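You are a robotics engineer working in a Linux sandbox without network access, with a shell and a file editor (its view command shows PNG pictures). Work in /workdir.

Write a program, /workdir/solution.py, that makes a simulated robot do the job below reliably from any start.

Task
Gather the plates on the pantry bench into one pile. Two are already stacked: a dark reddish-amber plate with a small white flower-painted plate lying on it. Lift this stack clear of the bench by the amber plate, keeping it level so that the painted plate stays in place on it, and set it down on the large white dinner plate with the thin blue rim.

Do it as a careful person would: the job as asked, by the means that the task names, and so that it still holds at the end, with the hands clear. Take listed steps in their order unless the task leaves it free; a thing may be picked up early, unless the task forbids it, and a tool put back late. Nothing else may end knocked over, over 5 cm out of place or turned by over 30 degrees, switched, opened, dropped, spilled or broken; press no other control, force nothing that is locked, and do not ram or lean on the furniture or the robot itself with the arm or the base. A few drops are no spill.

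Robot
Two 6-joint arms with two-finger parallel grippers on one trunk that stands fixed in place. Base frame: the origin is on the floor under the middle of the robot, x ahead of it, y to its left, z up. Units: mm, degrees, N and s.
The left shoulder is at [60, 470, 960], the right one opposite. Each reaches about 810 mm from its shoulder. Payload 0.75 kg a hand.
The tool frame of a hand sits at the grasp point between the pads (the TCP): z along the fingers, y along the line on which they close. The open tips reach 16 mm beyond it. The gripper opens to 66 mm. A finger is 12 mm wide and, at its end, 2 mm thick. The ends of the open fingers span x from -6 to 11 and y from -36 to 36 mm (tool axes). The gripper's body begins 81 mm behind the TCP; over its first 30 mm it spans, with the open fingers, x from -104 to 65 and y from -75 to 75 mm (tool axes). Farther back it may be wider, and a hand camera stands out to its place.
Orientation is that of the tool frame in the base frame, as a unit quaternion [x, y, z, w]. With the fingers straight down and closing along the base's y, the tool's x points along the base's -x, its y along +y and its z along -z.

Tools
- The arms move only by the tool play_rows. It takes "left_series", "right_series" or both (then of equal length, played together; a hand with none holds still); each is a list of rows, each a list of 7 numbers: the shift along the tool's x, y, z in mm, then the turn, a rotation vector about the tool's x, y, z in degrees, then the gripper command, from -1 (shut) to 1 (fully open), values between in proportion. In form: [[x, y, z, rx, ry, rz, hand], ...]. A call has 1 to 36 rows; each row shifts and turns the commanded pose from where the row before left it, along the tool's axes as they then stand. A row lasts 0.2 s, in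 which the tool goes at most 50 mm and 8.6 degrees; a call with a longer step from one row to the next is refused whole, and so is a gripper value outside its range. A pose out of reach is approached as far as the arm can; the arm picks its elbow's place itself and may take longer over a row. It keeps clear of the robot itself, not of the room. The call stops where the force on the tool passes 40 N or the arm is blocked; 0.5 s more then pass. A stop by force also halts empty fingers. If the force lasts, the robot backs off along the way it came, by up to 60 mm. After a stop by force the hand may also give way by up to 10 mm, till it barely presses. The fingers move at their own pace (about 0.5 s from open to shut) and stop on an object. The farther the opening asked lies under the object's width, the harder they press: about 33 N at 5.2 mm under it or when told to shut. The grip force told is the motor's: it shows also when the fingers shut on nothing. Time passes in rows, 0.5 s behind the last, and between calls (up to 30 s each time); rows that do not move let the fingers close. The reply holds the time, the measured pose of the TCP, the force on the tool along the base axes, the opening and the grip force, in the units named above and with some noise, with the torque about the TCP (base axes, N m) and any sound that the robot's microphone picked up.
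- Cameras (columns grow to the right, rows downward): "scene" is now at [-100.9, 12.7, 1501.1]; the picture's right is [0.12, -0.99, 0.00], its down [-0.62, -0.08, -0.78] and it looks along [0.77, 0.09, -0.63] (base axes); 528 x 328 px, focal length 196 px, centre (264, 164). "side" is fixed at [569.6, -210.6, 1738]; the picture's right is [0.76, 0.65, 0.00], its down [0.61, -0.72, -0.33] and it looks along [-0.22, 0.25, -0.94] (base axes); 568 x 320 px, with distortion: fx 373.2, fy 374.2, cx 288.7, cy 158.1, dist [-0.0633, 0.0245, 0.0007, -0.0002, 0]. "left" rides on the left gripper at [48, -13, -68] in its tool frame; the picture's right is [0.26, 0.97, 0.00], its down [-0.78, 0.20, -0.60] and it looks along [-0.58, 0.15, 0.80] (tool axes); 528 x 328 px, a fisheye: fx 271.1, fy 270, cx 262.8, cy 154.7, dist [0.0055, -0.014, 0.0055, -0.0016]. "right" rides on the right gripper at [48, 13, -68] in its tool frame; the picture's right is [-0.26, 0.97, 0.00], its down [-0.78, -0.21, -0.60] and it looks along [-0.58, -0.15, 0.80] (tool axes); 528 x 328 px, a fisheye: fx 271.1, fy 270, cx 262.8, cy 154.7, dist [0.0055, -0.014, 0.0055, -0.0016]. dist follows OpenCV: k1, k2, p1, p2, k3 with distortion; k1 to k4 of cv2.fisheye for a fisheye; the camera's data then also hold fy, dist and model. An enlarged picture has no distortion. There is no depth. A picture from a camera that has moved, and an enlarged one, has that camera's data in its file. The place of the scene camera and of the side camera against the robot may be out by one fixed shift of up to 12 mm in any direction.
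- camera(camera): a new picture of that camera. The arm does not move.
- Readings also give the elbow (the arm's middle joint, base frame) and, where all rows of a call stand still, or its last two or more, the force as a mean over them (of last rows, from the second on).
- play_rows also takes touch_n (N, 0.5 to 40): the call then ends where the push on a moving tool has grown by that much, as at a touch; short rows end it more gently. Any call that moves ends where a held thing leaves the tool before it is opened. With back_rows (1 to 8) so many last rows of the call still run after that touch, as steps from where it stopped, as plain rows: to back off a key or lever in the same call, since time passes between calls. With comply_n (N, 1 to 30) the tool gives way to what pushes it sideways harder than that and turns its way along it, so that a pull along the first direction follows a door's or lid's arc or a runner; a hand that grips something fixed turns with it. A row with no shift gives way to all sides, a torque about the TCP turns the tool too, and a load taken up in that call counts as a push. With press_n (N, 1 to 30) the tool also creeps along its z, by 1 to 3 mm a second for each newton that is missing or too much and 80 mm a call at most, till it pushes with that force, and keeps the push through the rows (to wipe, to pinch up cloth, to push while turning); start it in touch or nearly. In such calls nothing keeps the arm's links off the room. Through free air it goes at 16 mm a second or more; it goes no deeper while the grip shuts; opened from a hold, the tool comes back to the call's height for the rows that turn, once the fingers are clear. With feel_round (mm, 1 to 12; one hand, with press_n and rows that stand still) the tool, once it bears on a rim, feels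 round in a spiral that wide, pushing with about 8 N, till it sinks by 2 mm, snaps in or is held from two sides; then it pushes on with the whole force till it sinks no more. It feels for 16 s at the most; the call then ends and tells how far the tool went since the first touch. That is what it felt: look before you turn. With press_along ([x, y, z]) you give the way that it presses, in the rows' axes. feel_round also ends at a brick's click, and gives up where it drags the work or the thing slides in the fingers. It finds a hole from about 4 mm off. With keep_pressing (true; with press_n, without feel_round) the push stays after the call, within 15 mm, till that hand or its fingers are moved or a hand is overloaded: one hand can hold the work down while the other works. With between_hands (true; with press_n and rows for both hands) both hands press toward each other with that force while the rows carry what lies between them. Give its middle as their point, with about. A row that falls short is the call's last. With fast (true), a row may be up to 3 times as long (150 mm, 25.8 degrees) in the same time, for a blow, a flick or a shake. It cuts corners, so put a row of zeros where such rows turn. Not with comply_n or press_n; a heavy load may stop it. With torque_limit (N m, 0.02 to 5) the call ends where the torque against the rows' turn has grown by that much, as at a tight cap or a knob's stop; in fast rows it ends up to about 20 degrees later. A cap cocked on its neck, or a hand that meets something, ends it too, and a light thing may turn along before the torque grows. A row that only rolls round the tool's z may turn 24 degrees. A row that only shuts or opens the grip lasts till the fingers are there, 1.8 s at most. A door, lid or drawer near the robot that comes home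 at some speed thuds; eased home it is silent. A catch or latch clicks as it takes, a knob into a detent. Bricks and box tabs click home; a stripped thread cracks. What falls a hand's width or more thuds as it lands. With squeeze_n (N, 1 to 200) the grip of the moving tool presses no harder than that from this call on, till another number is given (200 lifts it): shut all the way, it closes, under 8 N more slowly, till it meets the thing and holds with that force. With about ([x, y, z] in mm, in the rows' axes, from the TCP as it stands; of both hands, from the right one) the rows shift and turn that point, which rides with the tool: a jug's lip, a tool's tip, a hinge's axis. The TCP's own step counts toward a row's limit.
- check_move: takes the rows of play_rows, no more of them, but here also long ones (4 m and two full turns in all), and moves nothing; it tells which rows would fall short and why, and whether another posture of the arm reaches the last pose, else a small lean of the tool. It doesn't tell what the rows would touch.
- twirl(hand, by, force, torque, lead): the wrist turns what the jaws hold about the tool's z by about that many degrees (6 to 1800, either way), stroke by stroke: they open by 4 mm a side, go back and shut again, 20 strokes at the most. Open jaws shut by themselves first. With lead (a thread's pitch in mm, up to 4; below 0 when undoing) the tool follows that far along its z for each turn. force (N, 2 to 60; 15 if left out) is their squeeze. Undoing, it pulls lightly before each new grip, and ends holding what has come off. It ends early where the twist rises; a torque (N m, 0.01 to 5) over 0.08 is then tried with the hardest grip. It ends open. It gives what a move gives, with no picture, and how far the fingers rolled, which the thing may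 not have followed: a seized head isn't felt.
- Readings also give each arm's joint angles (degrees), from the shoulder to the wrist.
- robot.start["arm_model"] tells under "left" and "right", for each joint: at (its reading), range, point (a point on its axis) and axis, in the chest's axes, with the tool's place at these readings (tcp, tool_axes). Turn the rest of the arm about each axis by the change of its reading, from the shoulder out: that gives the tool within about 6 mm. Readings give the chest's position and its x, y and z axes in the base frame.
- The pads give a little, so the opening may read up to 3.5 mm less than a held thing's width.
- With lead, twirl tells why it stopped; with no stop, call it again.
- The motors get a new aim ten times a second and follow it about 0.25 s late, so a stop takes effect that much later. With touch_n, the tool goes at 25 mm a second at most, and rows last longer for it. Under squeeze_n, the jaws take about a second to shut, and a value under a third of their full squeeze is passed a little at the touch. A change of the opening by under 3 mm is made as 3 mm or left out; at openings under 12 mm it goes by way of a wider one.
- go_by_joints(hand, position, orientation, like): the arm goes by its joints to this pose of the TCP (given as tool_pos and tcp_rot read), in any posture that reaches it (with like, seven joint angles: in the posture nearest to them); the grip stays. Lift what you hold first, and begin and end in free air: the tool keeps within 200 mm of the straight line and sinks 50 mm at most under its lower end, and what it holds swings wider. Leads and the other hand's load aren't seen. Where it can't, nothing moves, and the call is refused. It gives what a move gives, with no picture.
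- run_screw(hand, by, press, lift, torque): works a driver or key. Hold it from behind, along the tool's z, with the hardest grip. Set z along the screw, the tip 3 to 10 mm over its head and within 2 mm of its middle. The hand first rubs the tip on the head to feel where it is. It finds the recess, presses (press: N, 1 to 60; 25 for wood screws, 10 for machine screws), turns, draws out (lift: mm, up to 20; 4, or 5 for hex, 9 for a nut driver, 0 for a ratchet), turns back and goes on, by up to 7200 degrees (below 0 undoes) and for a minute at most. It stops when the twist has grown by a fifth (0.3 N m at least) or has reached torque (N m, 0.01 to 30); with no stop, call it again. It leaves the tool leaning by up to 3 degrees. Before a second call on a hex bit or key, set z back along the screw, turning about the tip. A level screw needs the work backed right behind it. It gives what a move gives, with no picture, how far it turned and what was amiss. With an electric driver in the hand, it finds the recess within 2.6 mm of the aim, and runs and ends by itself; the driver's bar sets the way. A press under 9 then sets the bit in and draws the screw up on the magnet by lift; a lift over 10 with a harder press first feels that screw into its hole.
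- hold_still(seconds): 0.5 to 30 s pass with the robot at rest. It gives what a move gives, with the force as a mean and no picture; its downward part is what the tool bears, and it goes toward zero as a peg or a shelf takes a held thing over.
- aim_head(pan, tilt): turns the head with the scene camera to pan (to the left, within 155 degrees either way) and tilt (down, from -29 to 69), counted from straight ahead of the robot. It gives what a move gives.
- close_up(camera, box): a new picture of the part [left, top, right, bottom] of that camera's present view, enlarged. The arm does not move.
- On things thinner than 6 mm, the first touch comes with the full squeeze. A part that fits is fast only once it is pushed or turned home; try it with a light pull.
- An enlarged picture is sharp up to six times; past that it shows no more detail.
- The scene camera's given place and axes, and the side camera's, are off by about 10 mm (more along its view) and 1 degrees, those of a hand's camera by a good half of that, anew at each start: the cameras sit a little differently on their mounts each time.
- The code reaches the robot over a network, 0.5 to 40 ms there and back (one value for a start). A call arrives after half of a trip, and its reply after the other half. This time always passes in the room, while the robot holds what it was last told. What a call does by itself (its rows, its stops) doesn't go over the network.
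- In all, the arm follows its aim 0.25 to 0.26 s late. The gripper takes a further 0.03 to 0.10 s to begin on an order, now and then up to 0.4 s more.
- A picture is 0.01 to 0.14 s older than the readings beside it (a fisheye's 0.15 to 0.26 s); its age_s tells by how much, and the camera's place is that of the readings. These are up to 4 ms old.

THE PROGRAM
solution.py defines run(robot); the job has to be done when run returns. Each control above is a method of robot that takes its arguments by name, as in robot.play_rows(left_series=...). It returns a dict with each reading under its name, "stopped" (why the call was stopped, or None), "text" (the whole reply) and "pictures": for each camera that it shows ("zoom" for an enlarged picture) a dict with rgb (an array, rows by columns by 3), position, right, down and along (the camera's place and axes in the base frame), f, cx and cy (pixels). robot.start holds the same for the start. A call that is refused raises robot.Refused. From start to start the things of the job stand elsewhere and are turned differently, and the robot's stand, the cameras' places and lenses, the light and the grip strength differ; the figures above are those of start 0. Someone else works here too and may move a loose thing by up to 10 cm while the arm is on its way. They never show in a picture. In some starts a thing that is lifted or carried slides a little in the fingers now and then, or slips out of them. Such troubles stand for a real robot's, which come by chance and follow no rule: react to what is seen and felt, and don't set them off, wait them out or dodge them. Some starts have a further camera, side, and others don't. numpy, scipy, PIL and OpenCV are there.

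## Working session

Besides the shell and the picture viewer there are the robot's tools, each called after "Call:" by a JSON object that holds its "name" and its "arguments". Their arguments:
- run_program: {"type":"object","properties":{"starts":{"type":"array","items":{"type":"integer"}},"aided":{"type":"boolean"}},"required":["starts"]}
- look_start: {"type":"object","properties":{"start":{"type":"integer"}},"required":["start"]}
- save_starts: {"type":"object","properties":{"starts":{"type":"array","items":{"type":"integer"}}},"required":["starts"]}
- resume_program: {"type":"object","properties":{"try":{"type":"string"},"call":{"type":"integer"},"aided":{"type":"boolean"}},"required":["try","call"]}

Start 0 reads:
t: 0.0
left_tool_pos: [312.4, 167.0, 1054.7]
left_tcp_rot: [0.0, 1.0, 0.004, -0.004]
left_force: [0.3, 0.2, 0.1]
left_wrist_torque: [-0.01, -0.02, 0.01]
left_finger_gap: 66.1
left_finger_force: 0.0
left_joint angles: [50.2, 7.3, 0.0, 81.9, 0.1, 91.6, 50.1]
left_elbow: [121.9, 396.0, 1250.0]
right_tool_pos: [270.4, -104.1, 1100.7]
right_tcp_rot: [-0.001, 1.0, -0.004, -0.002]
right_force: [-0.4, 0.2, 0.0]
right_wrist_torque: [0.01, -0.03, -0.02]
right_finger_gap: 66.1
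right_finger_force: 0.0
right_joint angles: [60.1, 14.0, 0.0, 63.7, -0.1, 102.8, 60.0]
right_elbow: [125.1, -357.1, 1237.1]
chest position: [0.0, 0.2, 960.0]
chest axes: [[1.0, 0.0004, 0.0], [-0.0004, 1.0, 0.0], [0.0, 0.0, 1.0]]
head pan, tilt: [6.9, 38.8]
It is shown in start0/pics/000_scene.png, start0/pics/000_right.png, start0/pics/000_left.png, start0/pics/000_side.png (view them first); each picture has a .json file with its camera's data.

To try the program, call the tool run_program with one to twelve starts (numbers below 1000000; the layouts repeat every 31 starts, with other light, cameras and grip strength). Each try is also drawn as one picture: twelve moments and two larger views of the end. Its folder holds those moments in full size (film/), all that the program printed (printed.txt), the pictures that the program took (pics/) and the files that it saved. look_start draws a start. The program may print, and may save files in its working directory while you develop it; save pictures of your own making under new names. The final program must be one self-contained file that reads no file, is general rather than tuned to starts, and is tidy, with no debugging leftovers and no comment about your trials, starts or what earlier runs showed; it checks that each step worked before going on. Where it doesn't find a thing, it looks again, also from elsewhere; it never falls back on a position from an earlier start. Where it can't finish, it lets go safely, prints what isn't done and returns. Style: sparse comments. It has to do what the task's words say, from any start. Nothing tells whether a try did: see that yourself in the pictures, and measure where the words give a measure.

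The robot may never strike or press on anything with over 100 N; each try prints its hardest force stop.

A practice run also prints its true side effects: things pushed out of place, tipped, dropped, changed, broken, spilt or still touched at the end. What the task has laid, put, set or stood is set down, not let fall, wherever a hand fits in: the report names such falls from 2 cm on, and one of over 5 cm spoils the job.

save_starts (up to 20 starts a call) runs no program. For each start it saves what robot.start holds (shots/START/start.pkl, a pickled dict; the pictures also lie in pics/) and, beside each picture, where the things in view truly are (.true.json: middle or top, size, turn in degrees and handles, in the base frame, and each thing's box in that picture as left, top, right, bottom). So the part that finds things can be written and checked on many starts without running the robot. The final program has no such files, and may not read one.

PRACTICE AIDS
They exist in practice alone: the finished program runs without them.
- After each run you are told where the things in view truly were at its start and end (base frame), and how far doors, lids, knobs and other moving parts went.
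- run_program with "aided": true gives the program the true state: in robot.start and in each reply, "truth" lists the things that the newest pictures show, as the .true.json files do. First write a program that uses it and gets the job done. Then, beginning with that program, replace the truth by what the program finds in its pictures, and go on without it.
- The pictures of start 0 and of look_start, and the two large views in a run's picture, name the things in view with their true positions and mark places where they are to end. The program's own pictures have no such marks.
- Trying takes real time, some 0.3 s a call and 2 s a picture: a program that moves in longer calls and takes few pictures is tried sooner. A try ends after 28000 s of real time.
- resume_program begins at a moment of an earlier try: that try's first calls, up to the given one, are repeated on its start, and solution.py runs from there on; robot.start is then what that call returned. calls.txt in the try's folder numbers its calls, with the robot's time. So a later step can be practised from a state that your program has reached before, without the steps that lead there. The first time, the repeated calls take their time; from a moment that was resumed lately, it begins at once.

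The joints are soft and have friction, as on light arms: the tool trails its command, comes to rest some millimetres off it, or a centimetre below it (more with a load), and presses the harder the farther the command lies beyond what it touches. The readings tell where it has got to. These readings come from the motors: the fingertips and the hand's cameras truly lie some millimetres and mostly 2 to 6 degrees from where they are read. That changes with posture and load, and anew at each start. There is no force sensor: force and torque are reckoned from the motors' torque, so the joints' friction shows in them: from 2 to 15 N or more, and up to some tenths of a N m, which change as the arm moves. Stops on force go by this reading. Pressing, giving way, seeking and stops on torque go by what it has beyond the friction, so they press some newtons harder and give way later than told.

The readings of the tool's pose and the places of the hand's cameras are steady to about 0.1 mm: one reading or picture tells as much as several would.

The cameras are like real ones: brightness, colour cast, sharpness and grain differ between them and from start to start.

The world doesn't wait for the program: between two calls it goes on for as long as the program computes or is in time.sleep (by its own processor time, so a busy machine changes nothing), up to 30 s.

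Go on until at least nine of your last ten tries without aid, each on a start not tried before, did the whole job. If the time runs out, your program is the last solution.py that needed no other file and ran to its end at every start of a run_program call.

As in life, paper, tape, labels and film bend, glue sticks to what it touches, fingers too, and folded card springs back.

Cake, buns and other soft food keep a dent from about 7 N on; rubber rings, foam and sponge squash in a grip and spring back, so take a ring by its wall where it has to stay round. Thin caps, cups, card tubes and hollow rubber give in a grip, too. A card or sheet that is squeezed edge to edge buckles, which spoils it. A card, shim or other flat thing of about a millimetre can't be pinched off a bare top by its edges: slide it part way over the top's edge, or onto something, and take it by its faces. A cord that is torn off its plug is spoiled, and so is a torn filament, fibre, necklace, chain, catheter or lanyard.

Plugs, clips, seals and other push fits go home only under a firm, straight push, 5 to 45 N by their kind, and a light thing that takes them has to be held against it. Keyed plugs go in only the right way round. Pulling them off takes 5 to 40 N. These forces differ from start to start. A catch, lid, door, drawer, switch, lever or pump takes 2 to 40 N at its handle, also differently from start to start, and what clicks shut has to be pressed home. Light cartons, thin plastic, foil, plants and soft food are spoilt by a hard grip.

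```bash
cd /workdir; ls -laR . | head -50; for f in start0/pics/*.json; do echo $f; cat $f; echo; done; nproc; python3 -V
```

```text
.:
total 16
drwxr-xr-x  4 agent agent 4096 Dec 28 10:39 .
drwxr-xr-x 22 root  root  4096 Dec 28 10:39 ..
drwxr-xr-x  2 agent agent 4096 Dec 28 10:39 pics
drwxr-xr-x  3 agent agent 4096 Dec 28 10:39 start0

./pics:
total 8
drwxr-xr-x 2 agent agent 4096 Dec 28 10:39 .
drwxr-xr-x 4 agent agent 4096 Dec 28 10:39 ..

./start0:
total 12
drwxr-xr-x 3 agent agent 4096 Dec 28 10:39 .
drwxr-xr-x 4 agent agent 4096 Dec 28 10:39 ..
drwxr-xr-x 2 agent agent 4096 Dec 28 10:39 pics

./start0/pics:
total 968
drwxr-xr-x 2 agent agent   4096 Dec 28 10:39 .
drwxr-xr-x 3 agent agent   4096 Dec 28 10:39 ..
-rw-r--r-- 1 agent agent    271 Jan  1  1970 000_left.json
-rw-r--r-- 1 agent agent 211885 Jan  1  1970 000_left.png
-rw-r--r-- 1 agent agent    274 Jan  1  1970 000_right.json
-rw-r--r-- 1 agent agent 258622 Jan  1  1970 000_right.png
-rw-r--r-- 1 agent agent    193 Jan  1  1970 000_scene.json
-rw-r--r-- 1 agent agent 229979 Jan  1  1970 000_scene.png
-rw-r--r-- 1 agent agent    274 Jan  1  1970 000_side.json
-rw-r--r-- 1 agent agent 256244 Jan  1  1970 000_side.png
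start0/pics/000_left.json
{"position": [265.5, 154.2, 1123.2], "right": [-0.2565, 0.9665, 0.0116], "down": [0.7812, 0.2002, 0.5912], "along": [0.569, 0.1607, -0.8064], "f": 271.1, "cx": 262.8, "cy": 154.7, "fy": 270.0, "dist": [0.0055, -0.014, 0.0055, -0.0016], "model": "fisheye", "age_s": 0.258}
start0/pics/000_right.json
{"position": [223.7, -89.5, 1169.6], "right": [0.2538, 0.9672, -0.0086], "down": [0.7788, -0.1991, 0.5949], "along": [0.5736, -0.1577, -0.8038], "f": 271.1, "cx": 262.8, "cy": 154.7, "fy": 270.0, "dist": [0.0055, -0.014, 0.0055, -0.0016], "model": "fisheye", "age_s": 0.202}
start0/pics/000_scene.json
{"position": [-100.9, 12.7, 1501.1], "right": [0.12, -0.9928, 0.0], "down": [-0.622, -0.0752, -0.7794], "along": [0.7738, 0.0936, -0.6265], "f": 196.0, "cx": 264.0, "cy": 164.0, "age_s": 0.084}
start0/pics/000_side.json
{"position": [569.6, -210.6, 1738.0], "right": [0.7606, 0.6493, 0.0], "down": [0.6123, -0.7172, -0.3328], "along": [-0.2161, 0.2531, -0.943], "f": 373.2, "cx": 288.7, "cy": 158.1, "fy": 374.2, "dist": [-0.0633, 0.0245, 0.0007, -0.0002, 0], "model": "radial", "age_s": 0.107}
2
Python 3.13.15
```

View /workdir/start0/pics/000_scene.png

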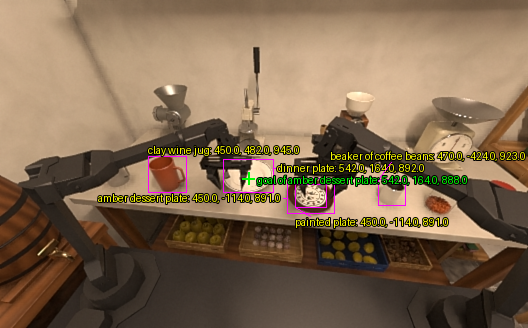

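View /workdir/start0/pics/000_right.png

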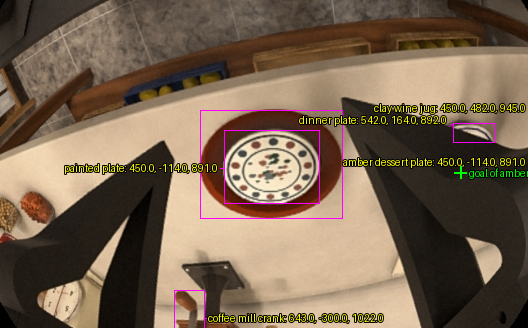

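View /workdir/start0/pics/000_left.png

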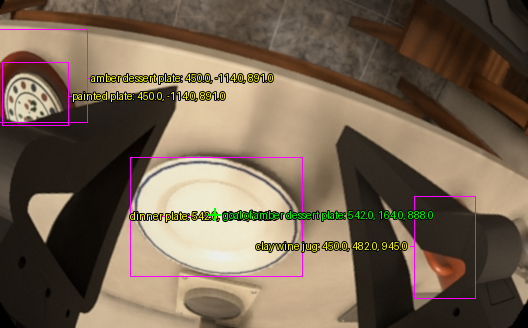

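View /workdir/start0/pics/000_side.png

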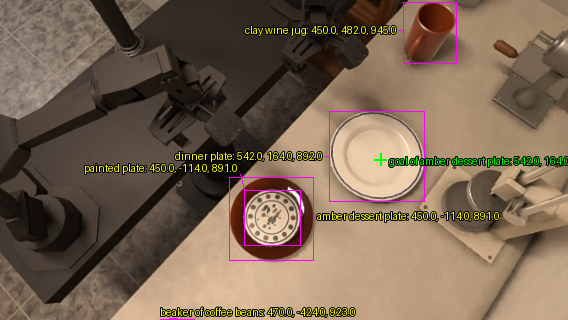

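Call:
{"name": "save_starts", "arguments": {"starts": [0,1,2,3,4,5,6,7,8,9,10,11,12,13,14,15,16,17,18,19]}}

```text
shots/0: start.pkl, pics/000_scene.true.json, pics/000_right.true.json, pics/000_left.true.json, pics/000_side.true.json
shots/1: start.pkl, pics/000_scene.true.json, pics/000_right.true.json, pics/000_left.true.json, pics/000_side.true.json
shots/2: start.pkl, pics/000_scene.true.json, pics/000_right.true.json, pics/000_left.true.json, pics/000_side.true.json
shots/3: start.pkl, pics/000_scene.true.json, pics/000_right.true.json, pics/000_left.true.json, pics/000_side.true.json
shots/4: start.pkl, pics/000_scene.true.json, pics/000_right.true.json, pics/000_left.true.json, pics/000_side.true.json
shots/5: start.pkl, pics/000_scene.true.json, pics/000_right.true.json, pics/000_left.true.json, pics/000_side.true.json
shots/6: start.pkl, pics/000_scene.true.json, pics/000_right.true.json, pics/000_left.true.json, pics/000_side.true.json
shots/7: start.pkl, pics/000_scene.true.json, pics/000_right.true.json, pics/000_left.true.json, pics/000_side.true.json
shots/8: start.pkl, pics/000_scene.true.json, pics/000_right.true.json, pics/000_left.true.json, pics/000_side.true.json
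shots/9: start.pkl, pics/000_scene.true.json, pics/000_right.true.json, pics/000_left.true.json, pics/000_side.true.json
shots/10: start.pkl, pics/000_scene.true.json, pics/000_right.true.json, pics/000_left.true.json, pics/000_side.true.json
shots/11: start.pkl, pics/000_scene.true.json, pics/000_right.true.json, pics/000_left.true.json, pics/000_side.true.json
shots/12: start.pkl, pics/000_scene.true.json, pics/000_right.true.json, pics/000_left.true.json, pics/000_side.true.json
shots/13: start.pkl, pics/000_scene.true.json, pics/000_right.true.json, pics/000_left.true.json, pics/000_side.true.json
shots/14: start.pkl, pics/000_scene.true.json, pics/000_right.true.json, pics/000_left.true.json, pics/000_side.true.json
shots/15: start.pkl, pics/000_scene.true.json, pics/000_right.true.json, pics/000_left.true.json, pics/000_side.true.json
shots/16: start.pkl, pics/000_scene.true.json, pics/000_right.true.json, pics/000_left.true.json, pics/000_side.true.json
shots/17: start.pkl, pics/000_scene.true.json, pics/000_right.true.json, pics/000_left.true.json, pics/000_side.true.json
shots/18: start.pkl, pics/000_scene.true.json, pics/000_right.true.json, pics/000_left.true.json, pics/000_side.true.json
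shots/19: start.pkl, pics/000_scene.true.json, pics/000_right.true.json, pics/000_left.true.json, pics/000_side.true.json
```

```bash
cd /workdir; ls shots/0 shots/0/pics; cat shots/0/pics/000_scene.true.json; echo; cat shots/0/pics/000_side.true.json; python3 -c "
import pickle
d=pickle.load(open('shots/0/start.pkl','rb'))
for k,v in d.items():
    if k!='pictures': print(k,':',v)
print({k:list(v.keys()) for k,v in d['pictures'].items()})
"
```

```text
shots/0:
pics
start.pkl

shots/0/pics:
000_left.json
000_left.png
000_left.true.json
000_right.json
000_right.png
000_right.true.json
000_scene.json
000_scene.png
000_scene.true.json
000_side.json
000_side.png
000_side.true.json
{"time_s": 0.0, "things": [{"name": "amber dessert plate", "centre": [450.0, -114.0, 891.0], "size": [190.0, 190.0, 22.0], "yaw": 90.0, "tilt": 0, "foot_top_z": [880.0, 902.0], "box": [287, 178, 334, 213]}, {"name": "dinner plate", "centre": [542.0, 164.0, 892.0], "size": [230.0, 230.0, 24.0], "yaw": 133.0, "tilt": 0, "foot_top_z": [880.0, 904.0], "box": [223, 159, 273, 192]}, {"name": "painted plate", "centre": [450.0, -114.0, 891.0], "size": [128.0, 128.0, 8.0], "yaw": 90.0, "tilt": 0, "foot_top_z": [887.0, 895.0], "box": [295, 184, 326, 207]}, {"name": "clay wine jug", "centre": [450.0, 482.0, 945.0], "size": [133.0, 94.0, 130.0], "yaw": -90.0, "tilt": 0, "foot_top_z": [880.0, 1010.0], "handles": [[450.0, 422.0, 954.0]], "box": [148, 156, 186, 192]}, {"name": "beaker of coffee beans", "centre": [470.0, -424.0, 923.0], "size": [68.0, 66.0, 85.0], "yaw": -90.0, "tilt": 0, "foot_top_z": [880.0, 965.0], "box": [378, 179, 405, 205]}, {"name": "coffee mill crank", "centre": [643.0, -300.0, 1022.0], "handles": [[625.0, -300.0, 995.0]], "moves": "turns", "axis": [1.0, 0.0, 0.0], "pivot": [693.0, -300.0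, 1080.0], "now": 0.0, "shut_open": [0.0, 360.0]}]}
{"time_s": 0.0, "things": [{"name": "amber dessert plate", "centre": [450.0, -114.0, 891.0], "size": [190.0, 190.0, 22.0], "yaw": 90.0, "tilt": 0, "foot_top_z": [880.0, 902.0], "box": [229, 177, 313, 260]}, {"name": "dinner plate", "centre": [542.0, 164.0, 892.0], "size": [230.0, 230.0, 24.0], "yaw": 133.0, "tilt": 0, "foot_top_z": [880.0, 904.0], "box": [329, 111, 424, 201]}, {"name": "painted plate", "centre": [450.0, -114.0, 891.0], "size": [128.0, 128.0, 8.0], "yaw": 90.0, "tilt": 0, "foot_top_z": [887.0, 895.0], "box": [244, 190, 300, 245]}, {"name": "clay wine jug", "centre": [450.0, 482.0, 945.0], "size": [133.0, 94.0, 130.0], "yaw": -90.0, "tilt": 0, "foot_top_z": [880.0, 1010.0], "handles": [[450.0, 422.0, 954.0]], "box": [403, 2, 456, 63]}, {"name": "beaker of coffee beans", "centre": [470.0, -424.0, 923.0], "size": [68.0, 66.0, 85.0], "yaw": -90.0, "tilt": 0, "foot_top_z": [880.0, 965.0], "box": [160, 319, 194, 326]}, {"name": "coffee mill crank", "centre": [643.0, -300.0, 1022.0], "handles": [[625.0, -300.0, 995.0]], "moves": "turns", "axis": [1.0, 0.0, 0.0], "pivot": [693.0, -300.0, 1080.0], "now": 0.0, "shut_open": [0.0, 360.0]}]}stopped : None
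text : t: 0.0
left_tool_pos: [312.4, 167.0, 1054.7]
left_tcp_rot: [0.0, 1.0, 0.004, -0.004]
left_force: [0.3, 0.2, 0.1]
left_wrist_torque: [-0.01, -0.02, 0.01]
left_finger_gap: 66.1
left_finger_force: 0.0
left_joint angles: [50.2, 7.3, 0.0, 81.9, 0.1, 91.6, 50.1]
left_elbow: [121.9, 396.0, 1250.0]
right_tool_pos: [270.4, -104.1, 1100.7]
right_tcp_rot: [-0.001, 1.0, -0.004, -0.002]
right_force: [-0.4, 0.2, 0.0]
right_wrist_torque: [0.01, -0.03, -0.02]
right_finger_gap: 66.1
right_finger_force: 0.0
right_joint angles: [60.1, 14.0, 0.0, 63.7, -0.1, 102.8, 60.0]
right_elbow: [125.1, -357.1, 1237.1]
chest position: [0.0, 0.2, 960.0]
chest axes: [[1.0, 0.0004, 0.0], [-0.0004, 1.0, 0.0], [0.0, 0.0, 1.0]]
head pan, tilt: [6.9, 38.8]
t : 0.0
left_tool_pos : [312.4, 167.0, 1054.7]
left_tcp_rot : [0.0, 1.0, 0.004, -0.004]
left_force : [0.3, 0.2, 0.1]
left_wrist_torque : [-0.01, -0.02, 0.01]
left_finger_gap : 66.1
left_finger_force : 0.0
left_joint angles : [50.2, 7.3, 0.0, 81.9, 0.1, 91.6, 50.1]
left_elbow : [121.9, 396.0, 1250.0]
right_tool_pos : [270.4, -104.1, 1100.7]
right_tcp_rot : [-0.001, 1.0, -0.004, -0.002]
right_force : [-0.4, 0.2, 0.0]
right_wrist_torque : [0.01, -0.03, -0.02]
right_finger_gap : 66.1
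right_finger_force : 0.0
right_joint angles : [60.1, 14.0, 0.0, 63.7, -0.1, 102.8, 60.0]
right_elbow : [125.1, -357.1, 1237.1]
chest position : [0.0, 0.2, 960.0]
chest axes : [[1.0, 0.0004, 0.0], [-0.0004, 1.0, 0.0], [0.0, 0.0, 1.0]]
head pan, tilt : [6.9, 38.8]
arm_model : {'left': {'at': [50.19, 7.26, 0.0, 81.86, 0.05, 91.63, 50.11], 'range': [[-175.0, 175.0], [-104.0, 70.0], [0.0, 0.0], [2.0, 178.0], [-175.0, 175.0], [-105.0, 126.0], [-175.0, 175.0]], 'point': [[60.0, 470.0, -48.0], [60.0, 470.0, 0.0], [60.0, 470.0, 0.0], [122.1, 395.5, 290.1], [250.1, 241.9, 293.2], [314.1, 165.1, 294.7], [313.2, 166.1, 190.0]], 'axis': [[0.0, 0.0, -1.0], [0.7682, 0.6403, 0.0], [0.0, 0.0, 0.0], [0.7682, 0.6403, 0.0], [-0.6402, 0.7681, -0.0155], [0.7682, 0.6402, -0.0009], [0.009, -0.0094, 0.9999]], 'slides': [False, False, False, False, False, False, False], 'tcp': [312.4, 167.0, 95.0], 'tool_axes': [[-1.0, 0.0005, 0.0082], [0.0006, 1.0, 0.0094], [-0.0082, 0.0094, -0.9999]]}, 'right': {'at': [60.13, 14.02, 0.0, 63.68, -0.05, 102.8, 60.02], 'range': [[-175.0, 175.0], [-104.0, 70.0], [0.0, 0.0], [2.0, 178.0], [-175.0, 175.0], [-105.0, 126.0], [-175.0, 175.0]], 'point': [[60.0, -470.0, -48.1], [60.0, -470.0, 0.0], [60.0, -470.0, 0.0], [125.0, -356.9, 276.6], [222.3, -187.4, 319.2], [271.0, -102.7, 340.6], [270.6, -103.5, 235.8]], 'axis': [[0.0, 0.0, 1.0], [-0.8671, 0.4981, 0.0], [0.0, 0.0, 0.0], [-0.8671, 0.4981, 0.0], [0.4866, 0.8472, 0.2131], [-0.867, 0.4982, -0.0009], [-0.0035, -0.0079, -1.0]], 'slides': [False, False, False, False, False, False, False], 'tcp': [270.3, -104.3, 140.8], 'tool_axes': [[-1.0, -0.0009, 0.0027], [-0.001, 1.0, -0.0079], [-0.0027, -0.0079, -1.0]]}}
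{'scene': ['position', 'right', 'down', 'along', 'f', 'cx', 'cy', 'age_s', 'rgb'], 'right': ['position', 'right', 'down', 'along', 'f', 'cx', 'cy', 'fy', 'dist', 'model', 'age_s', 'rgb'], 'left': ['position', 'right', 'down', 'along', 'f', 'cx', 'cy', 'fy', 'dist', 'model', 'age_s', 'rgb'], 'side': ['position', 'right', 'down', 'along', 'f', 'cx', 'cy', 'fy', 'dist', 'model', 'age_s', 'rgb']}
```

Call:
{"name": "save_starts", "arguments": {"starts": [20,21,22,23,24,25,26,27,28,29,30,31,32,33,34,35,36,37,38,39]}}

```text
shots/20: start.pkl, pics/000_scene.true.json, pics/000_right.true.json, pics/000_left.true.json, pics/000_side.true.json
shots/21: start.pkl, pics/000_scene.true.json, pics/000_right.true.json, pics/000_left.true.json, pics/000_side.true.json
shots/22: start.pkl, pics/000_scene.true.json, pics/000_right.true.json, pics/000_left.true.json, pics/000_side.true.json
shots/23: start.pkl, pics/000_scene.true.json, pics/000_right.true.json, pics/000_left.true.json, pics/000_side.true.json
shots/24: start.pkl, pics/000_scene.true.json, pics/000_right.true.json, pics/000_left.true.json, pics/000_side.true.json
shots/25: start.pkl, pics/000_scene.true.json, pics/000_right.true.json, pics/000_left.true.json, pics/000_side.true.json
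shots/26: start.pkl, pics/000_scene.true.json, pics/000_right.true.json, pics/000_left.true.json, pics/000_side.true.json
shots/27: start.pkl, pics/000_scene.true.json, pics/000_right.true.json, pics/000_left.true.json, pics/000_side.true.json
shots/28: start.pkl, pics/000_scene.true.json, pics/000_right.true.json, pics/000_left.true.json, pics/000_side.true.json
shots/29: start.pkl, pics/000_scene.true.json, pics/000_right.true.json, pics/000_left.true.json, pics/000_side.true.json
shots/30: start.pkl, pics/000_scene.true.json, pics/000_right.true.json, pics/000_left.true.json, pics/000_side.true.json
shots/31: start.pkl, pics/000_scene.true.json, pics/000_right.true.json, pics/000_left.true.json, pics/000_side.true.json
shots/32: start.pkl, pics/000_scene.true.json, pics/000_right.true.json, pics/000_left.true.json, pics/000_side.true.json
shots/33: start.pkl, pics/000_scene.true.json, pics/000_right.true.json, pics/000_left.true.json, pics/000_side.true.json
shots/34: start.pkl, pics/000_scene.true.json, pics/000_right.true.json, pics/000_left.true.json, pics/000_side.true.json
shots/35: start.pkl, pics/000_scene.true.json, pics/000_right.true.json, pics/000_left.true.json, pics/000_side.true.json
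shots/36: start.pkl, pics/000_scene.true.json, pics/000_right.true.json, pics/000_left.true.json, pics/000_side.true.json
shots/37: start.pkl, pics/000_scene.true.json, pics/000_right.true.json, pics/000_left.true.json, pics/000_side.true.json
shots/38: start.pkl, pics/000_scene.true.json, pics/000_right.true.json, pics/000_left.true.json, pics/000_side.true.json
shots/39: start.pkl, pics/000_scene.true.json, pics/000_right.true.json, pics/000_left.true.json, pics/000_side.true.json
```

```bash
cd /workdir; cat > summ.py <<'E'
import pickle,json,glob,os
for s in sorted(int(os.path.basename(p)) for p in glob.glob('shots/*')):
    d=pickle.load(open(f'shots/{s}/start.pkl','rb'))
    T={}
    for f in glob.glob(f'shots/{s}/pics/*.true.json'):
        for t in json.load(open(f))['things']: T[t['name']]=t
    a=T['amber dessert plate'];p=T['painted plate'];dn=T['dinner plate']
    print(s,'side' in d['pictures'],'A',a['centre'],a['size'][::2],a['foot_top_z'][0],'P',p['centre'],p['size'][::2],'D',dn['centre'],dn['size'][::2], d['head pan, tilt'])
    print('     ',[(n[:12],t['centre']) for n,t in T.items() if 'plate' not in n], [n for n in T if 'plate' in n][3:])
E
python3 summ.py
```

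```text
0 True A [450.0, -114.0, 891.0] [190.0, 22.0] 880.0 P [450.0, -114.0, 891.0] [128.0, 8.0] D [542.0, 164.0, 892.0] [230.0, 24.0] [6.9, 38.8]
      [('clay wine ju', [450.0, 482.0, 945.0]), ('beaker of co', [470.0, -424.0, 923.0]), ('coffee mill ', [643.0, -300.0, 1022.0])] []
1 True A [400.0, 24.0, 891.0] [190.0, 22.0] 880.0 P [400.0, 24.0, 891.0] [128.0, 8.0] D [410.0, 270.0, 892.0] [230.0, 24.0] [27.7, 50.5]
      [('beaker of co', [420.0, -286.0, 923.0]), ('clay wine ju', [400.0, 482.0, 945.0]), ('coffee mill ', [593.0, -300.0, 1022.0])] []
2 True A [448.0, 10.0, 891.0] [190.0, 22.0] 880.0 P [448.0, 10.0, 891.0] [128.0, 8.0] D [428.0, 276.0, 892.0] [230.0, 24.0] [6.3, 35.5]
      [('lid', [400.0, -850.0, 1004.0]), ('screw jar of', [400.0, -550.0, 944.0]), ('screw jar of', [400.0, -700.0, 944.0]), ('clay wine ju', [400.0, 531.0, 945.0]), ('screw jar of', [400.0, -850.0, 944.0]), ('scale needle', [664.0, -700.0, 985.0]), ('meat mincer ', [593.0, 600.0, 1022.0]), ('burger press', [730.0, 250.0, 1045.0]), ('beaker of co', [468.0, -300.0, 923.0]), ('scale pan', [730.0, -700.0, 1132.0]), ('burger press', [760.0, 201.0, 1230.0])] []
3 True A [450.0, -46.0, 891.0] [190.0, 22.0] 880.0 P [450.0, -46.0, 891.0] [128.0, 8.0] D [462.0, 273.0, 892.0] [230.0, 24.0] [8.2, 48.7]
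      [('lid', [450.0, -850.0, 1004.0]), ('screw jar of', [450.0, -700.0, 944.0]), ('screw jar of', [450.0, -550.0, 944.0]), ('screw jar of', [450.0, -850.0, 944.0]), ('clay wine ju', [450.0, 532.0, 945.0]), ('beaker of co', [470.0, -356.0, 923.0]), ('scale needle', [714.0, -700.0, 985.0]), ('meat mincer ', [643.0, 600.0, 1022.0]), ('burger press', [780.0, 250.0, 1045.0]), ('scale pan', [780.0, -700.0, 1132.0])] []
4 True A [450.0, -155.0, 891.0] [190.0, 22.0] 880.0 P [450.0, -155.0, 891.0] [128.0, 8.0] D [474.0, 147.0, 892.0] [230.0, 24.0] [-14.6, 52.2]
      [('coffee mill ', [643.0, -300.0, 1022.0]), ('beaker of co', [470.0, -465.0, 923.0]), ('clay wine ju', [450.0, 481.0, 945.0])] []
5 True A [480.0, -40.0, 891.0] [190.0, 22.0] 880.0 P [480.0, -40.0, 891.0] [128.0, 8.0] D [387.0, 232.0, 892.0] [230.0, 24.0] [25.0, 44.5]
      [('lid', [400.0, -900.0, 1004.0]), ('screw jar of', [400.0, -600.0, 944.0]), ('screw jar of', [400.0, -750.0, 944.0]), ('clay wine ju', [400.0, 482.0, 945.0]), ('screw jar of', [400.0, -900.0, 944.0]), ('scale needle', [664.0, -750.0, 985.0]), ('beaker of co', [500.0, -350.0, 923.0]), ('meat mincer ', [593.0, 550.0, 1022.0]), ('scale pan', [730.0, -750.0, 1132.0]), ('burger press', [730.0, 200.0, 1045.0]), ('coffee mill ', [593.0, -300.0, 1022.0])] []
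6 True A [464.0, -40.0, 891.0] [190.0, 22.0] 880.0 P [464.0, -40.0, 891.0] [128.0, 8.0] D [390.0, 210.0, 892.0] [230.0, 24.0] [19.7, 43.5]
      [('lid', [400.0, -900.0, 1004.0]), ('screw jar of', [400.0, -600.0, 944.0]), ('screw jar of', [400.0, -750.0, 944.0]), ('screw jar of', [400.0, -900.0, 944.0]), ('scale needle', [664.0, -750.0, 985.0]), ('beaker of co', [484.0, -350.0, 923.0]), ('clay wine ju', [400.0, 481.0, 945.0]), ('scale pan', [730.0, -750.0, 1132.0]), ('coffee mill ', [593.0, -300.0, 1022.0]), ('burger press', [730.0, 200.0, 1045.0])] []
7 True A [354.0, -40.0, 891.0] [190.0, 22.0] 880.0 P [354.0, -40.0, 891.0] [128.0, 8.0] D [399.0, 253.0, 892.0] [230.0, 24.0] [13.9, 43.0]
      [('clay wine ju', [400.0, 481.0, 945.0]), ('beaker of co', [374.0, -350.0, 923.0]), ('coffee mill ', [593.0, -300.0, 1022.0]), ('meat mincer ', [593.0, 550.0, 1022.0]), ('burger press', [730.0, 200.0, 1045.0])] []
8 True A [400.0, -112.0, 891.0] [190.0, 22.0] 880.0 P [400.0, -112.0, 891.0] [128.0, 8.0] D [453.0, 236.0, 892.0] [230.0, 24.0] [11.0, 53.3]
      [('clay wine ju', [400.0, 532.0, 945.0]), ('coffee mill ', [593.0, -250.0, 1022.0]), ('burger press', [730.0, 250.0, 1045.0]), ('beaker of co', [420.0, -422.0, 923.0]), ('meat mincer ', [593.0, 600.0, 1022.0]), ('burger press', [760.0, 202.0, 1230.0])] []
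9 True A [447.0, -90.0, 891.0] [190.0, 22.0] 880.0 P [447.0, -90.0, 891.0] [128.0, 8.0] D [422.0, 140.0, 892.0] [230.0, 24.0] [2.7, 44.0]
      [('beaker of co', [467.0, -400.0, 923.0]), ('clay wine ju', [400.0, 431.0, 945.0]), ('coffee mill ', [593.0, -350.0, 1022.0]), ('burger press', [730.0, 150.0, 1045.0])] []
10 True A [400.0, -33.0, 891.0] [190.0, 22.0] 880.0 P [400.0, -33.0, 891.0] [128.0, 8.0] D [438.0, 213.0, 892.0] [230.0, 24.0] [5.9, 51.1]
      [('clay wine ju', [400.0, 431.0, 945.0]), ('beaker of co', [420.0, -343.0, 923.0]), ('coffee mill ', [593.0, -350.0, 1022.0]), ('meat mincer ', [593.0, 500.0, 1022.0])] []
11 True A [441.0, -90.0, 891.0] [190.0, 22.0] 880.0 P [441.0, -90.0, 891.0] [128.0, 8.0] D [453.0, 201.0, 892.0] [230.0, 24.0] [21.2, 57.4]
      [('clay wine ju', [400.0, 431.0, 945.0]), ('beaker of co', [461.0, -400.0, 923.0]), ('coffee mill ', [593.0, -350.0, 1022.0]), ('burger press', [730.0, 150.0, 1045.0]), ('meat mincer ', [593.0, 500.0, 1022.0])] []
12 True A [400.0, -72.0, 891.0] [190.0, 22.0] 880.0 P [400.0, -72.0, 891.0] [128.0, 8.0] D [402.0, 256.0, 892.0] [230.0, 24.0] [1.8, 44.1]
      [('clay wine ju', [400.0, 482.0, 945.0]), ('beaker of co', [420.0, -382.0, 923.0]), ('coffee mill ', [593.0, -300.0, 1022.0])] []
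13 True A [527.0, -90.0, 891.0] [190.0, 22.0] 880.0 P [527.0, -90.0, 891.0] [128.0, 8.0] D [440.0, 183.0, 892.0] [230.0, 24.0] [19.0, 39.1]
      [('lid', [400.0, -950.0, 1004.0]), ('screw jar of', [400.0, -650.0, 944.0]), ('screw jar of', [400.0, -800.0, 944.0]), ('screw jar of', [400.0, -950.0, 944.0]), ('clay wine ju', [400.0, 432.0, 945.0]), ('scale needle', [664.0, -800.0, 985.0]), ('beaker of co', [547.0, -400.0, 923.0]), ('scale pan', [730.0, -800.0, 1132.0]), ('coffee mill ', [593.0, -350.0, 1022.0]), ('burger press', [730.0, 150.0, 1045.0]), ('meat mincer ', [593.0, 500.0, 1022.0])] []
14 True A [450.0, -152.0, 891.0] [190.0, 22.0] 880.0 P [450.0, -152.0, 891.0] [128.0, 8.0] D [488.0, 157.0, 892.0] [230.0, 24.0] [3.7, 44.6]
      [('coffee mill ', [643.0, -250.0, 1022.0]), ('beaker of co', [470.0, -462.0, 923.0])] []
15 True A [547.0, -40.0, 891.0] [190.0, 22.0] 880.0 P [547.0, -40.0, 891.0] [128.0, 8.0] D [475.0, 240.0, 892.0] [230.0, 24.0] [15.7, 40.2]
      [('lid', [450.0, -900.0, 1004.0]), ('screw jar of', [450.0, -600.0, 944.0]), ('screw jar of', [450.0, -750.0, 944.0]), ('screw jar of', [450.0, -900.0, 944.0]), ('clay wine ju', [450.0, 481.0, 945.0]), ('scale needle', [714.0, -750.0, 985.0]), ('beaker of co', [567.0, -350.0, 923.0]), ('scale pan', [780.0, -750.0, 1132.0]), ('burger press', [780.0, 200.0, 1045.0]), ('meat mincer ', [643.0, 550.0, 1022.0])] []
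16 True A [522.0, 10.0, 891.0] [190.0, 22.0] 880.0 P [522.0, 10.0, 891.0] [128.0, 8.0] D [444.0, 251.0, 892.0] [230.0, 24.0] [12.5, 49.6]
      [('lid', [400.0, -850.0, 1004.0]), ('screw jar of', [400.0, -700.0, 944.0]), ('screw jar of', [400.0, -550.0, 944.0]), ('screw jar of', [400.0, -850.0, 944.0]), ('scale needle', [664.0, -700.0, 985.0]), ('clay wine ju', [400.0, 531.0, 945.0]), ('scale pan', [730.0, -700.0, 1132.0]), ('burger press', [730.0, 250.0, 1045.0]), ('beaker of co', [542.0, -300.0, 923.0]), ('coffee mill ', [593.0, -250.0, 1022.0]), ('meat mincer ', [593.0, 600.0, 1022.0])] []
17 True A [400.0, -121.0, 891.0] [190.0, 22.0] 880.0 P [400.0, -121.0, 891.0] [128.0, 8.0] D [454.0, 207.0, 892.0] [230.0, 24.0] [21.6, 55.7]
      [('coffee mill ', [593.0, -250.0, 1022.0]), ('beaker of co', [420.0, -431.0, 923.0]), ('clay wine ju', [400.0, 532.0, 945.0]), ('burger press', [730.0, 250.0, 1045.0])] []
18 True A [400.0, 49.0, 891.0] [190.0, 22.0] 880.0 P [400.0, 49.0, 891.0] [128.0, 8.0] D [452.0, 309.0, 892.0] [230.0, 24.0] [25.3, 50.7]
      [('lid', [400.0, -850.0, 1004.0]), ('screw jar of', [400.0, -550.0, 944.0]), ('beaker of co', [420.0, -261.0, 923.0]), ('screw jar of', [400.0, -700.0, 944.0]), ('coffee mill ', [593.0, -250.0, 1022.0]), ('clay wine ju', [400.0, 531.0, 945.0]), ('scale needle', [664.0, -700.0, 985.0]), ('screw jar of', [400.0, -850.0, 944.0]), ('scale pan', [730.0, -700.0, 1132.0]), ('meat mincer ', [593.0, 600.0, 1022.0])] []
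19 True A [400.0, -236.0, 891.0] [190.0, 22.0] 880.0 P [400.0, -236.0, 891.0] [128.0, 8.0] D [466.0, 53.0, 892.0] [230.0, 24.0] [-12.4, 55.6]
      [('coffee mill ', [593.0, -350.0, 1022.0]), ('beaker of co', [420.0, -546.0, 923.0]), ('clay wine ju', [400.0, 431.0, 945.0]), ('lid', [400.0, -650.0, 1004.0]), ('screw jar of', [400.0, -650.0, 944.0])] []
20 True A [400.0, -33.0, 891.0] [190.0, 22.0] 880.0 P [400.0, -33.0, 891.0] [128.0, 8.0] D [415.0, 241.0, 892.0] [230.0, 24.0] [5.3, 47.7]
      [('clay wine ju', [400.0, 531.0, 945.0]), ('beaker of co', [420.0, -343.0, 923.0]), ('coffee mill ', [593.0, -250.0, 1022.0]), ('burger press', [730.0, 250.0, 1045.0]), ('meat mincer ', [593.0, 600.0, 1022.0])] []
21 True A [470.0, -40.0, 891.0] [190.0, 22.0] 880.0 P [470.0, -40.0, 891.0] [128.0, 8.0] D [383.0, 236.0, 892.0] [230.0, 24.0] [6.1, 45.8]
      [('lid', [400.0, -900.0, 1004.0]), ('screw jar of', [400.0, -600.0, 944.0]), ('screw jar of', [400.0, -750.0, 944.0]), ('screw jar of', [400.0, -900.0, 944.0]), ('scale needle', [664.0, -750.0, 985.0]), ('beaker of co', [490.0, -350.0, 923.0]), ('clay wine ju', [400.0, 481.0, 945.0]), ('scale pan', [730.0, -750.0, 1132.0]), ('coffee mill ', [593.0, -300.0, 1022.0]), ('burger press', [730.0, 200.0, 1045.0])] []
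22 True A [400.0, -186.0, 891.0] [190.0, 22.0] 880.0 P [400.0, -186.0, 891.0] [128.0, 8.0] D [416.0, 167.0, 892.0] [230.0, 24.0] [8.3, 49.8]
      [('coffee mill ', [593.0, -300.0, 1022.0]), ('beaker of co', [420.0, -496.0, 923.0]), ('clay wine ju', [400.0, 481.0, 945.0])] []
23 True A [400.0, -169.0, 891.0] [190.0, 22.0] 880.0 P [400.0, -169.0, 891.0] [128.0, 8.0] D [477.0, 87.0, 892.0] [230.0, 24.0] [10.2, 52.2]
      [('coffee mill ', [593.0, -350.0, 1022.0]), ('beaker of co', [420.0, -479.0, 923.0]), ('clay wine ju', [400.0, 431.0, 945.0])] []
24 True A [490.0, -40.0, 891.0] [190.0, 22.0] 880.0 P [490.0, -40.0, 891.0] [128.0, 8.0] D [446.0, 244.0, 892.0] [230.0, 24.0] [14.2, 52.7]
      [('lid', [400.0, -900.0, 1004.0]), ('screw jar of', [400.0, -600.0, 944.0]), ('screw jar of', [400.0, -750.0, 944.0]), ('clay wine ju', [400.0, 481.0, 945.0]), ('screw jar of', [400.0, -900.0, 944.0]), ('scale needle', [664.0, -750.0, 985.0]), ('beaker of co', [510.0, -350.0, 923.0]), ('meat mincer ', [593.0, 550.0, 1022.0]), ('scale pan', [730.0, -750.0, 1132.0]), ('burger press', [730.0, 200.0, 1045.0]), ('coffee mill ', [593.0, -300.0, 1022.0])] []
25 True A [400.0, 1.0, 891.0] [190.0, 22.0] 880.0 P [400.0, 1.0, 891.0] [128.0, 8.0] D [413.0, 267.0, 892.0] [230.0, 24.0] [27.6, 56.4]
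      [('clay wine ju', [400.0, 481.0, 945.0]), ('meat mincer ', [593.0, 550.0, 1022.0]), ('beaker of co', [420.0, -309.0, 923.0]), ('burger press', [730.0, 200.0, 1045.0]), ('coffee mill ', [593.0, -300.0, 1022.0]), ('steel oil ca', [400.0, 733.0, 943.0])] []
26 True A [400.0, -82.0, 891.0] [190.0, 22.0] 880.0 P [400.0, -82.0, 891.0] [128.0, 8.0] D [438.0, 207.0, 892.0] [230.0, 24.0] [8.2, 41.8]
      [('coffee mill ', [593.0, -250.0, 1022.0]), ('beaker of co', [420.0, -392.0, 923.0]), ('clay wine ju', [400.0, 532.0, 945.0]), ('burger press', [730.0, 250.0, 1045.0])] []
27 True A [400.0, 55.0, 891.0] [190.0, 22.0] 880.0 P [400.0, 55.0, 891.0] [128.0, 8.0] D [473.0, 321.0, 892.0] [230.0, 24.0] [35.9, 61.2]
      [('clay wine ju', [400.0, 531.0, 945.0]), ('beaker of co', [420.0, -255.0, 923.0]), ('meat mincer ', [593.0, 600.0, 1022.0]), ('burger press', [730.0, 250.0, 1045.0]), ('coffee mill ', [593.0, -250.0, 1022.0]), ('burger press', [760.0, 201.0, 1230.0])] []
28 True A [400.0, 17.0, 891.0] [190.0, 22.0] 880.0 P [400.0, 17.0, 891.0] [128.0, 8.0] D [393.0, 255.0, 892.0] [230.0, 24.0] [26.4, 53.4]
      [('clay wine ju', [400.0, 481.0, 945.0]), ('beaker of co', [420.0, -293.0, 923.0]), ('meat mincer ', [593.0, 550.0, 1022.0]), ('coffee mill ', [593.0, -300.0, 1022.0])] []
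29 True A [400.0, -172.0, 891.0] [190.0, 22.0] 880.0 P [400.0, -172.0, 891.0] [128.0, 8.0] D [457.0, 198.0, 892.0] [230.0, 24.0] [8.8, 53.7]
      [('clay wine ju', [400.0, 481.0, 945.0]), ('coffee mill ', [593.0, -300.0, 1022.0]), ('burger press', [730.0, 200.0, 1045.0]), ('beaker of co', [420.0, -482.0, 923.0])] []
30 True A [486.0, -40.0, 891.0] [190.0, 22.0] 880.0 P [486.0, -40.0, 891.0] [128.0, 8.0] D [426.0, 204.0, 892.0] [230.0, 24.0] [12.8, 40.5]
      [('clay wine ju', [400.0, 481.0, 945.0]), ('coffee mill ', [593.0, -300.0, 1022.0]), ('beaker of co', [506.0, -350.0, 923.0]), ('burger press', [730.0, 200.0, 1045.0])] []
31 True A [450.0, -114.0, 891.0] [190.0, 22.0] 880.0 P [450.0, -114.0, 891.0] [128.0, 8.0] D [542.0, 164.0, 892.0] [230.0, 24.0] [-7.6, 40.7]
      [('beaker of co', [470.0, -424.0, 923.0]), ('coffee mill ', [643.0, -300.0, 1022.0])] []
32 True A [400.0, 24.0, 891.0] [190.0, 22.0] 880.0 P [400.0, 24.0, 891.0] [128.0, 8.0] D [410.0, 270.0, 892.0] [230.0, 24.0] [9.7, 41.5]
      [('lid', [400.0, -900.0, 1004.0]), ('screw jar of', [400.0, -600.0, 944.0]), ('beaker of co', [420.0, -286.0, 923.0]), ('coffee mill ', [593.0, -300.0, 1022.0]), ('screw jar of', [400.0, -750.0, 944.0]), ('clay wine ju', [400.0, 481.0, 945.0]), ('meat mincer ', [593.0, 550.0, 1022.0]), ('burger press', [730.0, 200.0, 1045.0]), ('screw jar of', [400.0, -900.0, 944.0]), ('scale pan', [730.0, -750.0, 1132.0])] []
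33 True A [448.0, 10.0, 891.0] [190.0, 22.0] 880.0 P [448.0, 10.0, 891.0] [128.0, 8.0] D [428.0, 276.0, 892.0] [230.0, 24.0] [0.0, 51.9]
      [('lid', [400.0, -850.0, 1004.0]), ('screw jar of', [400.0, -550.0, 944.0]), ('screw jar of', [400.0, -700.0, 944.0]), ('screw jar of', [400.0, -850.0, 944.0]), ('clay wine ju', [400.0, 531.0, 945.0]), ('scale needle', [664.0, -700.0, 985.0]), ('burger press', [730.0, 250.0, 1045.0]), ('meat mincer ', [593.0, 600.0, 1022.0]), ('beaker of co', [468.0, -300.0, 923.0]), ('scale pan', [730.0, -700.0, 1132.0]), ('burger press', [760.0, 201.0, 1230.0])] []
34 True A [450.0, -46.0, 891.0] [190.0, 22.0] 880.0 P [450.0, -46.0, 891.0] [128.0, 8.0] D [462.0, 273.0, 892.0] [230.0, 24.0] [26.8, 57.9]
      [('beaker of co', [470.0, -356.0, 923.0]), ('coffee mill ', [643.0, -250.0, 1022.0]), ('clay wine ju', [450.0, 532.0, 945.0])] []
35 True A [450.0, -155.0, 891.0] [190.0, 22.0] 880.0 P [450.0, -155.0, 891.0] [128.0, 8.0] D [474.0, 147.0, 892.0] [230.0, 24.0] [9.4, 38.1]
      [('lid', [450.0, -900.0, 1004.0]), ('screw jar of', [450.0, -750.0, 944.0]), ('screw jar of', [450.0, -600.0, 944.0]), ('screw jar of', [450.0, -900.0, 944.0]), ('beaker of co', [470.0, -465.0, 923.0]), ('scale needle', [714.0, -750.0, 985.0]), ('clay wine ju', [450.0, 481.0, 945.0])] []
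36 True A [480.0, -40.0, 891.0] [190.0, 22.0] 880.0 P [480.0, -40.0, 891.0] [128.0, 8.0] D [387.0, 232.0, 892.0] [230.0, 24.0] [15.0, 50.8]
      [('clay wine ju', [400.0, 481.0, 945.0]), ('beaker of co', [500.0, -350.0, 923.0]), ('coffee mill ', [593.0, -300.0, 1022.0]), ('burger press', [730.0, 200.0, 1045.0]), ('meat mincer ', [593.0, 550.0, 1022.0])] []
37 True A [464.0, -40.0, 891.0] [190.0, 22.0] 880.0 P [464.0, -40.0, 891.0] [128.0, 8.0] D [390.0, 210.0, 892.0] [230.0, 24.0] [5.8, 53.1]
      [('lid', [400.0, -900.0, 1004.0]), ('screw jar of', [400.0, -600.0, 944.0]), ('screw jar of', [400.0, -750.0, 944.0]), ('screw jar of', [400.0, -900.0, 944.0]), ('scale needle', [664.0, -750.0, 985.0]), ('beaker of co', [484.0, -350.0, 923.0]), ('clay wine ju', [400.0, 481.0, 945.0]), ('scale pan', [730.0, -750.0, 1132.0]), ('coffee mill ', [593.0, -300.0, 1022.0])] []
38 True A [354.0, -40.0, 891.0] [190.0, 22.0] 880.0 P [354.0, -40.0, 891.0] [128.0, 8.0] D [399.0, 253.0, 892.0] [230.0, 24.0] [-4.2, 56.7]
      [('clay wine ju', [400.0, 481.0, 945.0]), ('beaker of co', [374.0, -350.0, 923.0]), ('coffee mill ', [593.0, -300.0, 1022.0]), ('meat mincer ', [593.0, 550.0, 1022.0]), ('burger press', [730.0, 200.0, 1045.0])] []
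39 True A [400.0, -112.0, 891.0] [190.0, 22.0] 880.0 P [400.0, -112.0, 891.0] [128.0, 8.0] D [453.0, 236.0, 892.0] [230.0, 24.0] [8.5, 39.5]
      [('lid', [400.0, -850.0, 1004.0]), ('screw jar of', [400.0, -700.0, 944.0]), ('screw jar of', [400.0, -550.0, 944.0]), ('screw jar of', [400.0, -850.0, 944.0]), ('beaker of co', [420.0, -422.0, 923.0]), ('scale needle', [664.0, -700.0, 985.0]), ('scale pan', [730.0, -700.0, 1132.0]), ('clay wine ju', [400.0, 531.0, 945.0]), ('burger press', [730.0, 250.0, 1045.0])] []
```

```bash
cd /workdir; mkdir -p v; cat > mont.py <<'E'
import pickle,sys,numpy as np,cv2
cam=sys.argv[1]; ss=[int(x) for x in sys.argv[2].split(',')]
ims=[]
for s in ss:
    d=pickle.load(open(f'shots/{s}/start.pkl','rb'))
    im=np.ascontiguousarray(d['pictures'][cam]['rgb'][:,:,::-1]).copy()
    cv2.putText(im,str(s),(5,20),0,0.7,(0,255,0),2); ims.append(im)
while len(ims)%3: ims.append(ims[0]*0)
cv2.imwrite(f'v/m_{cam}.png',np.vstack([np.hstack(ims[i:i+3]) for i in range(0,len(ims),3)]))
E
python3 mont.py scene 0,1,2,3,4,5,7,13,15,18,19,27; python3 mont.py side 0,1,2,3,4,5,7,13,15,18,19,27;  python3 mont.py right 0,1,2,3,4,5,7,13,15,18,19,27
```

```text
(no output)
```

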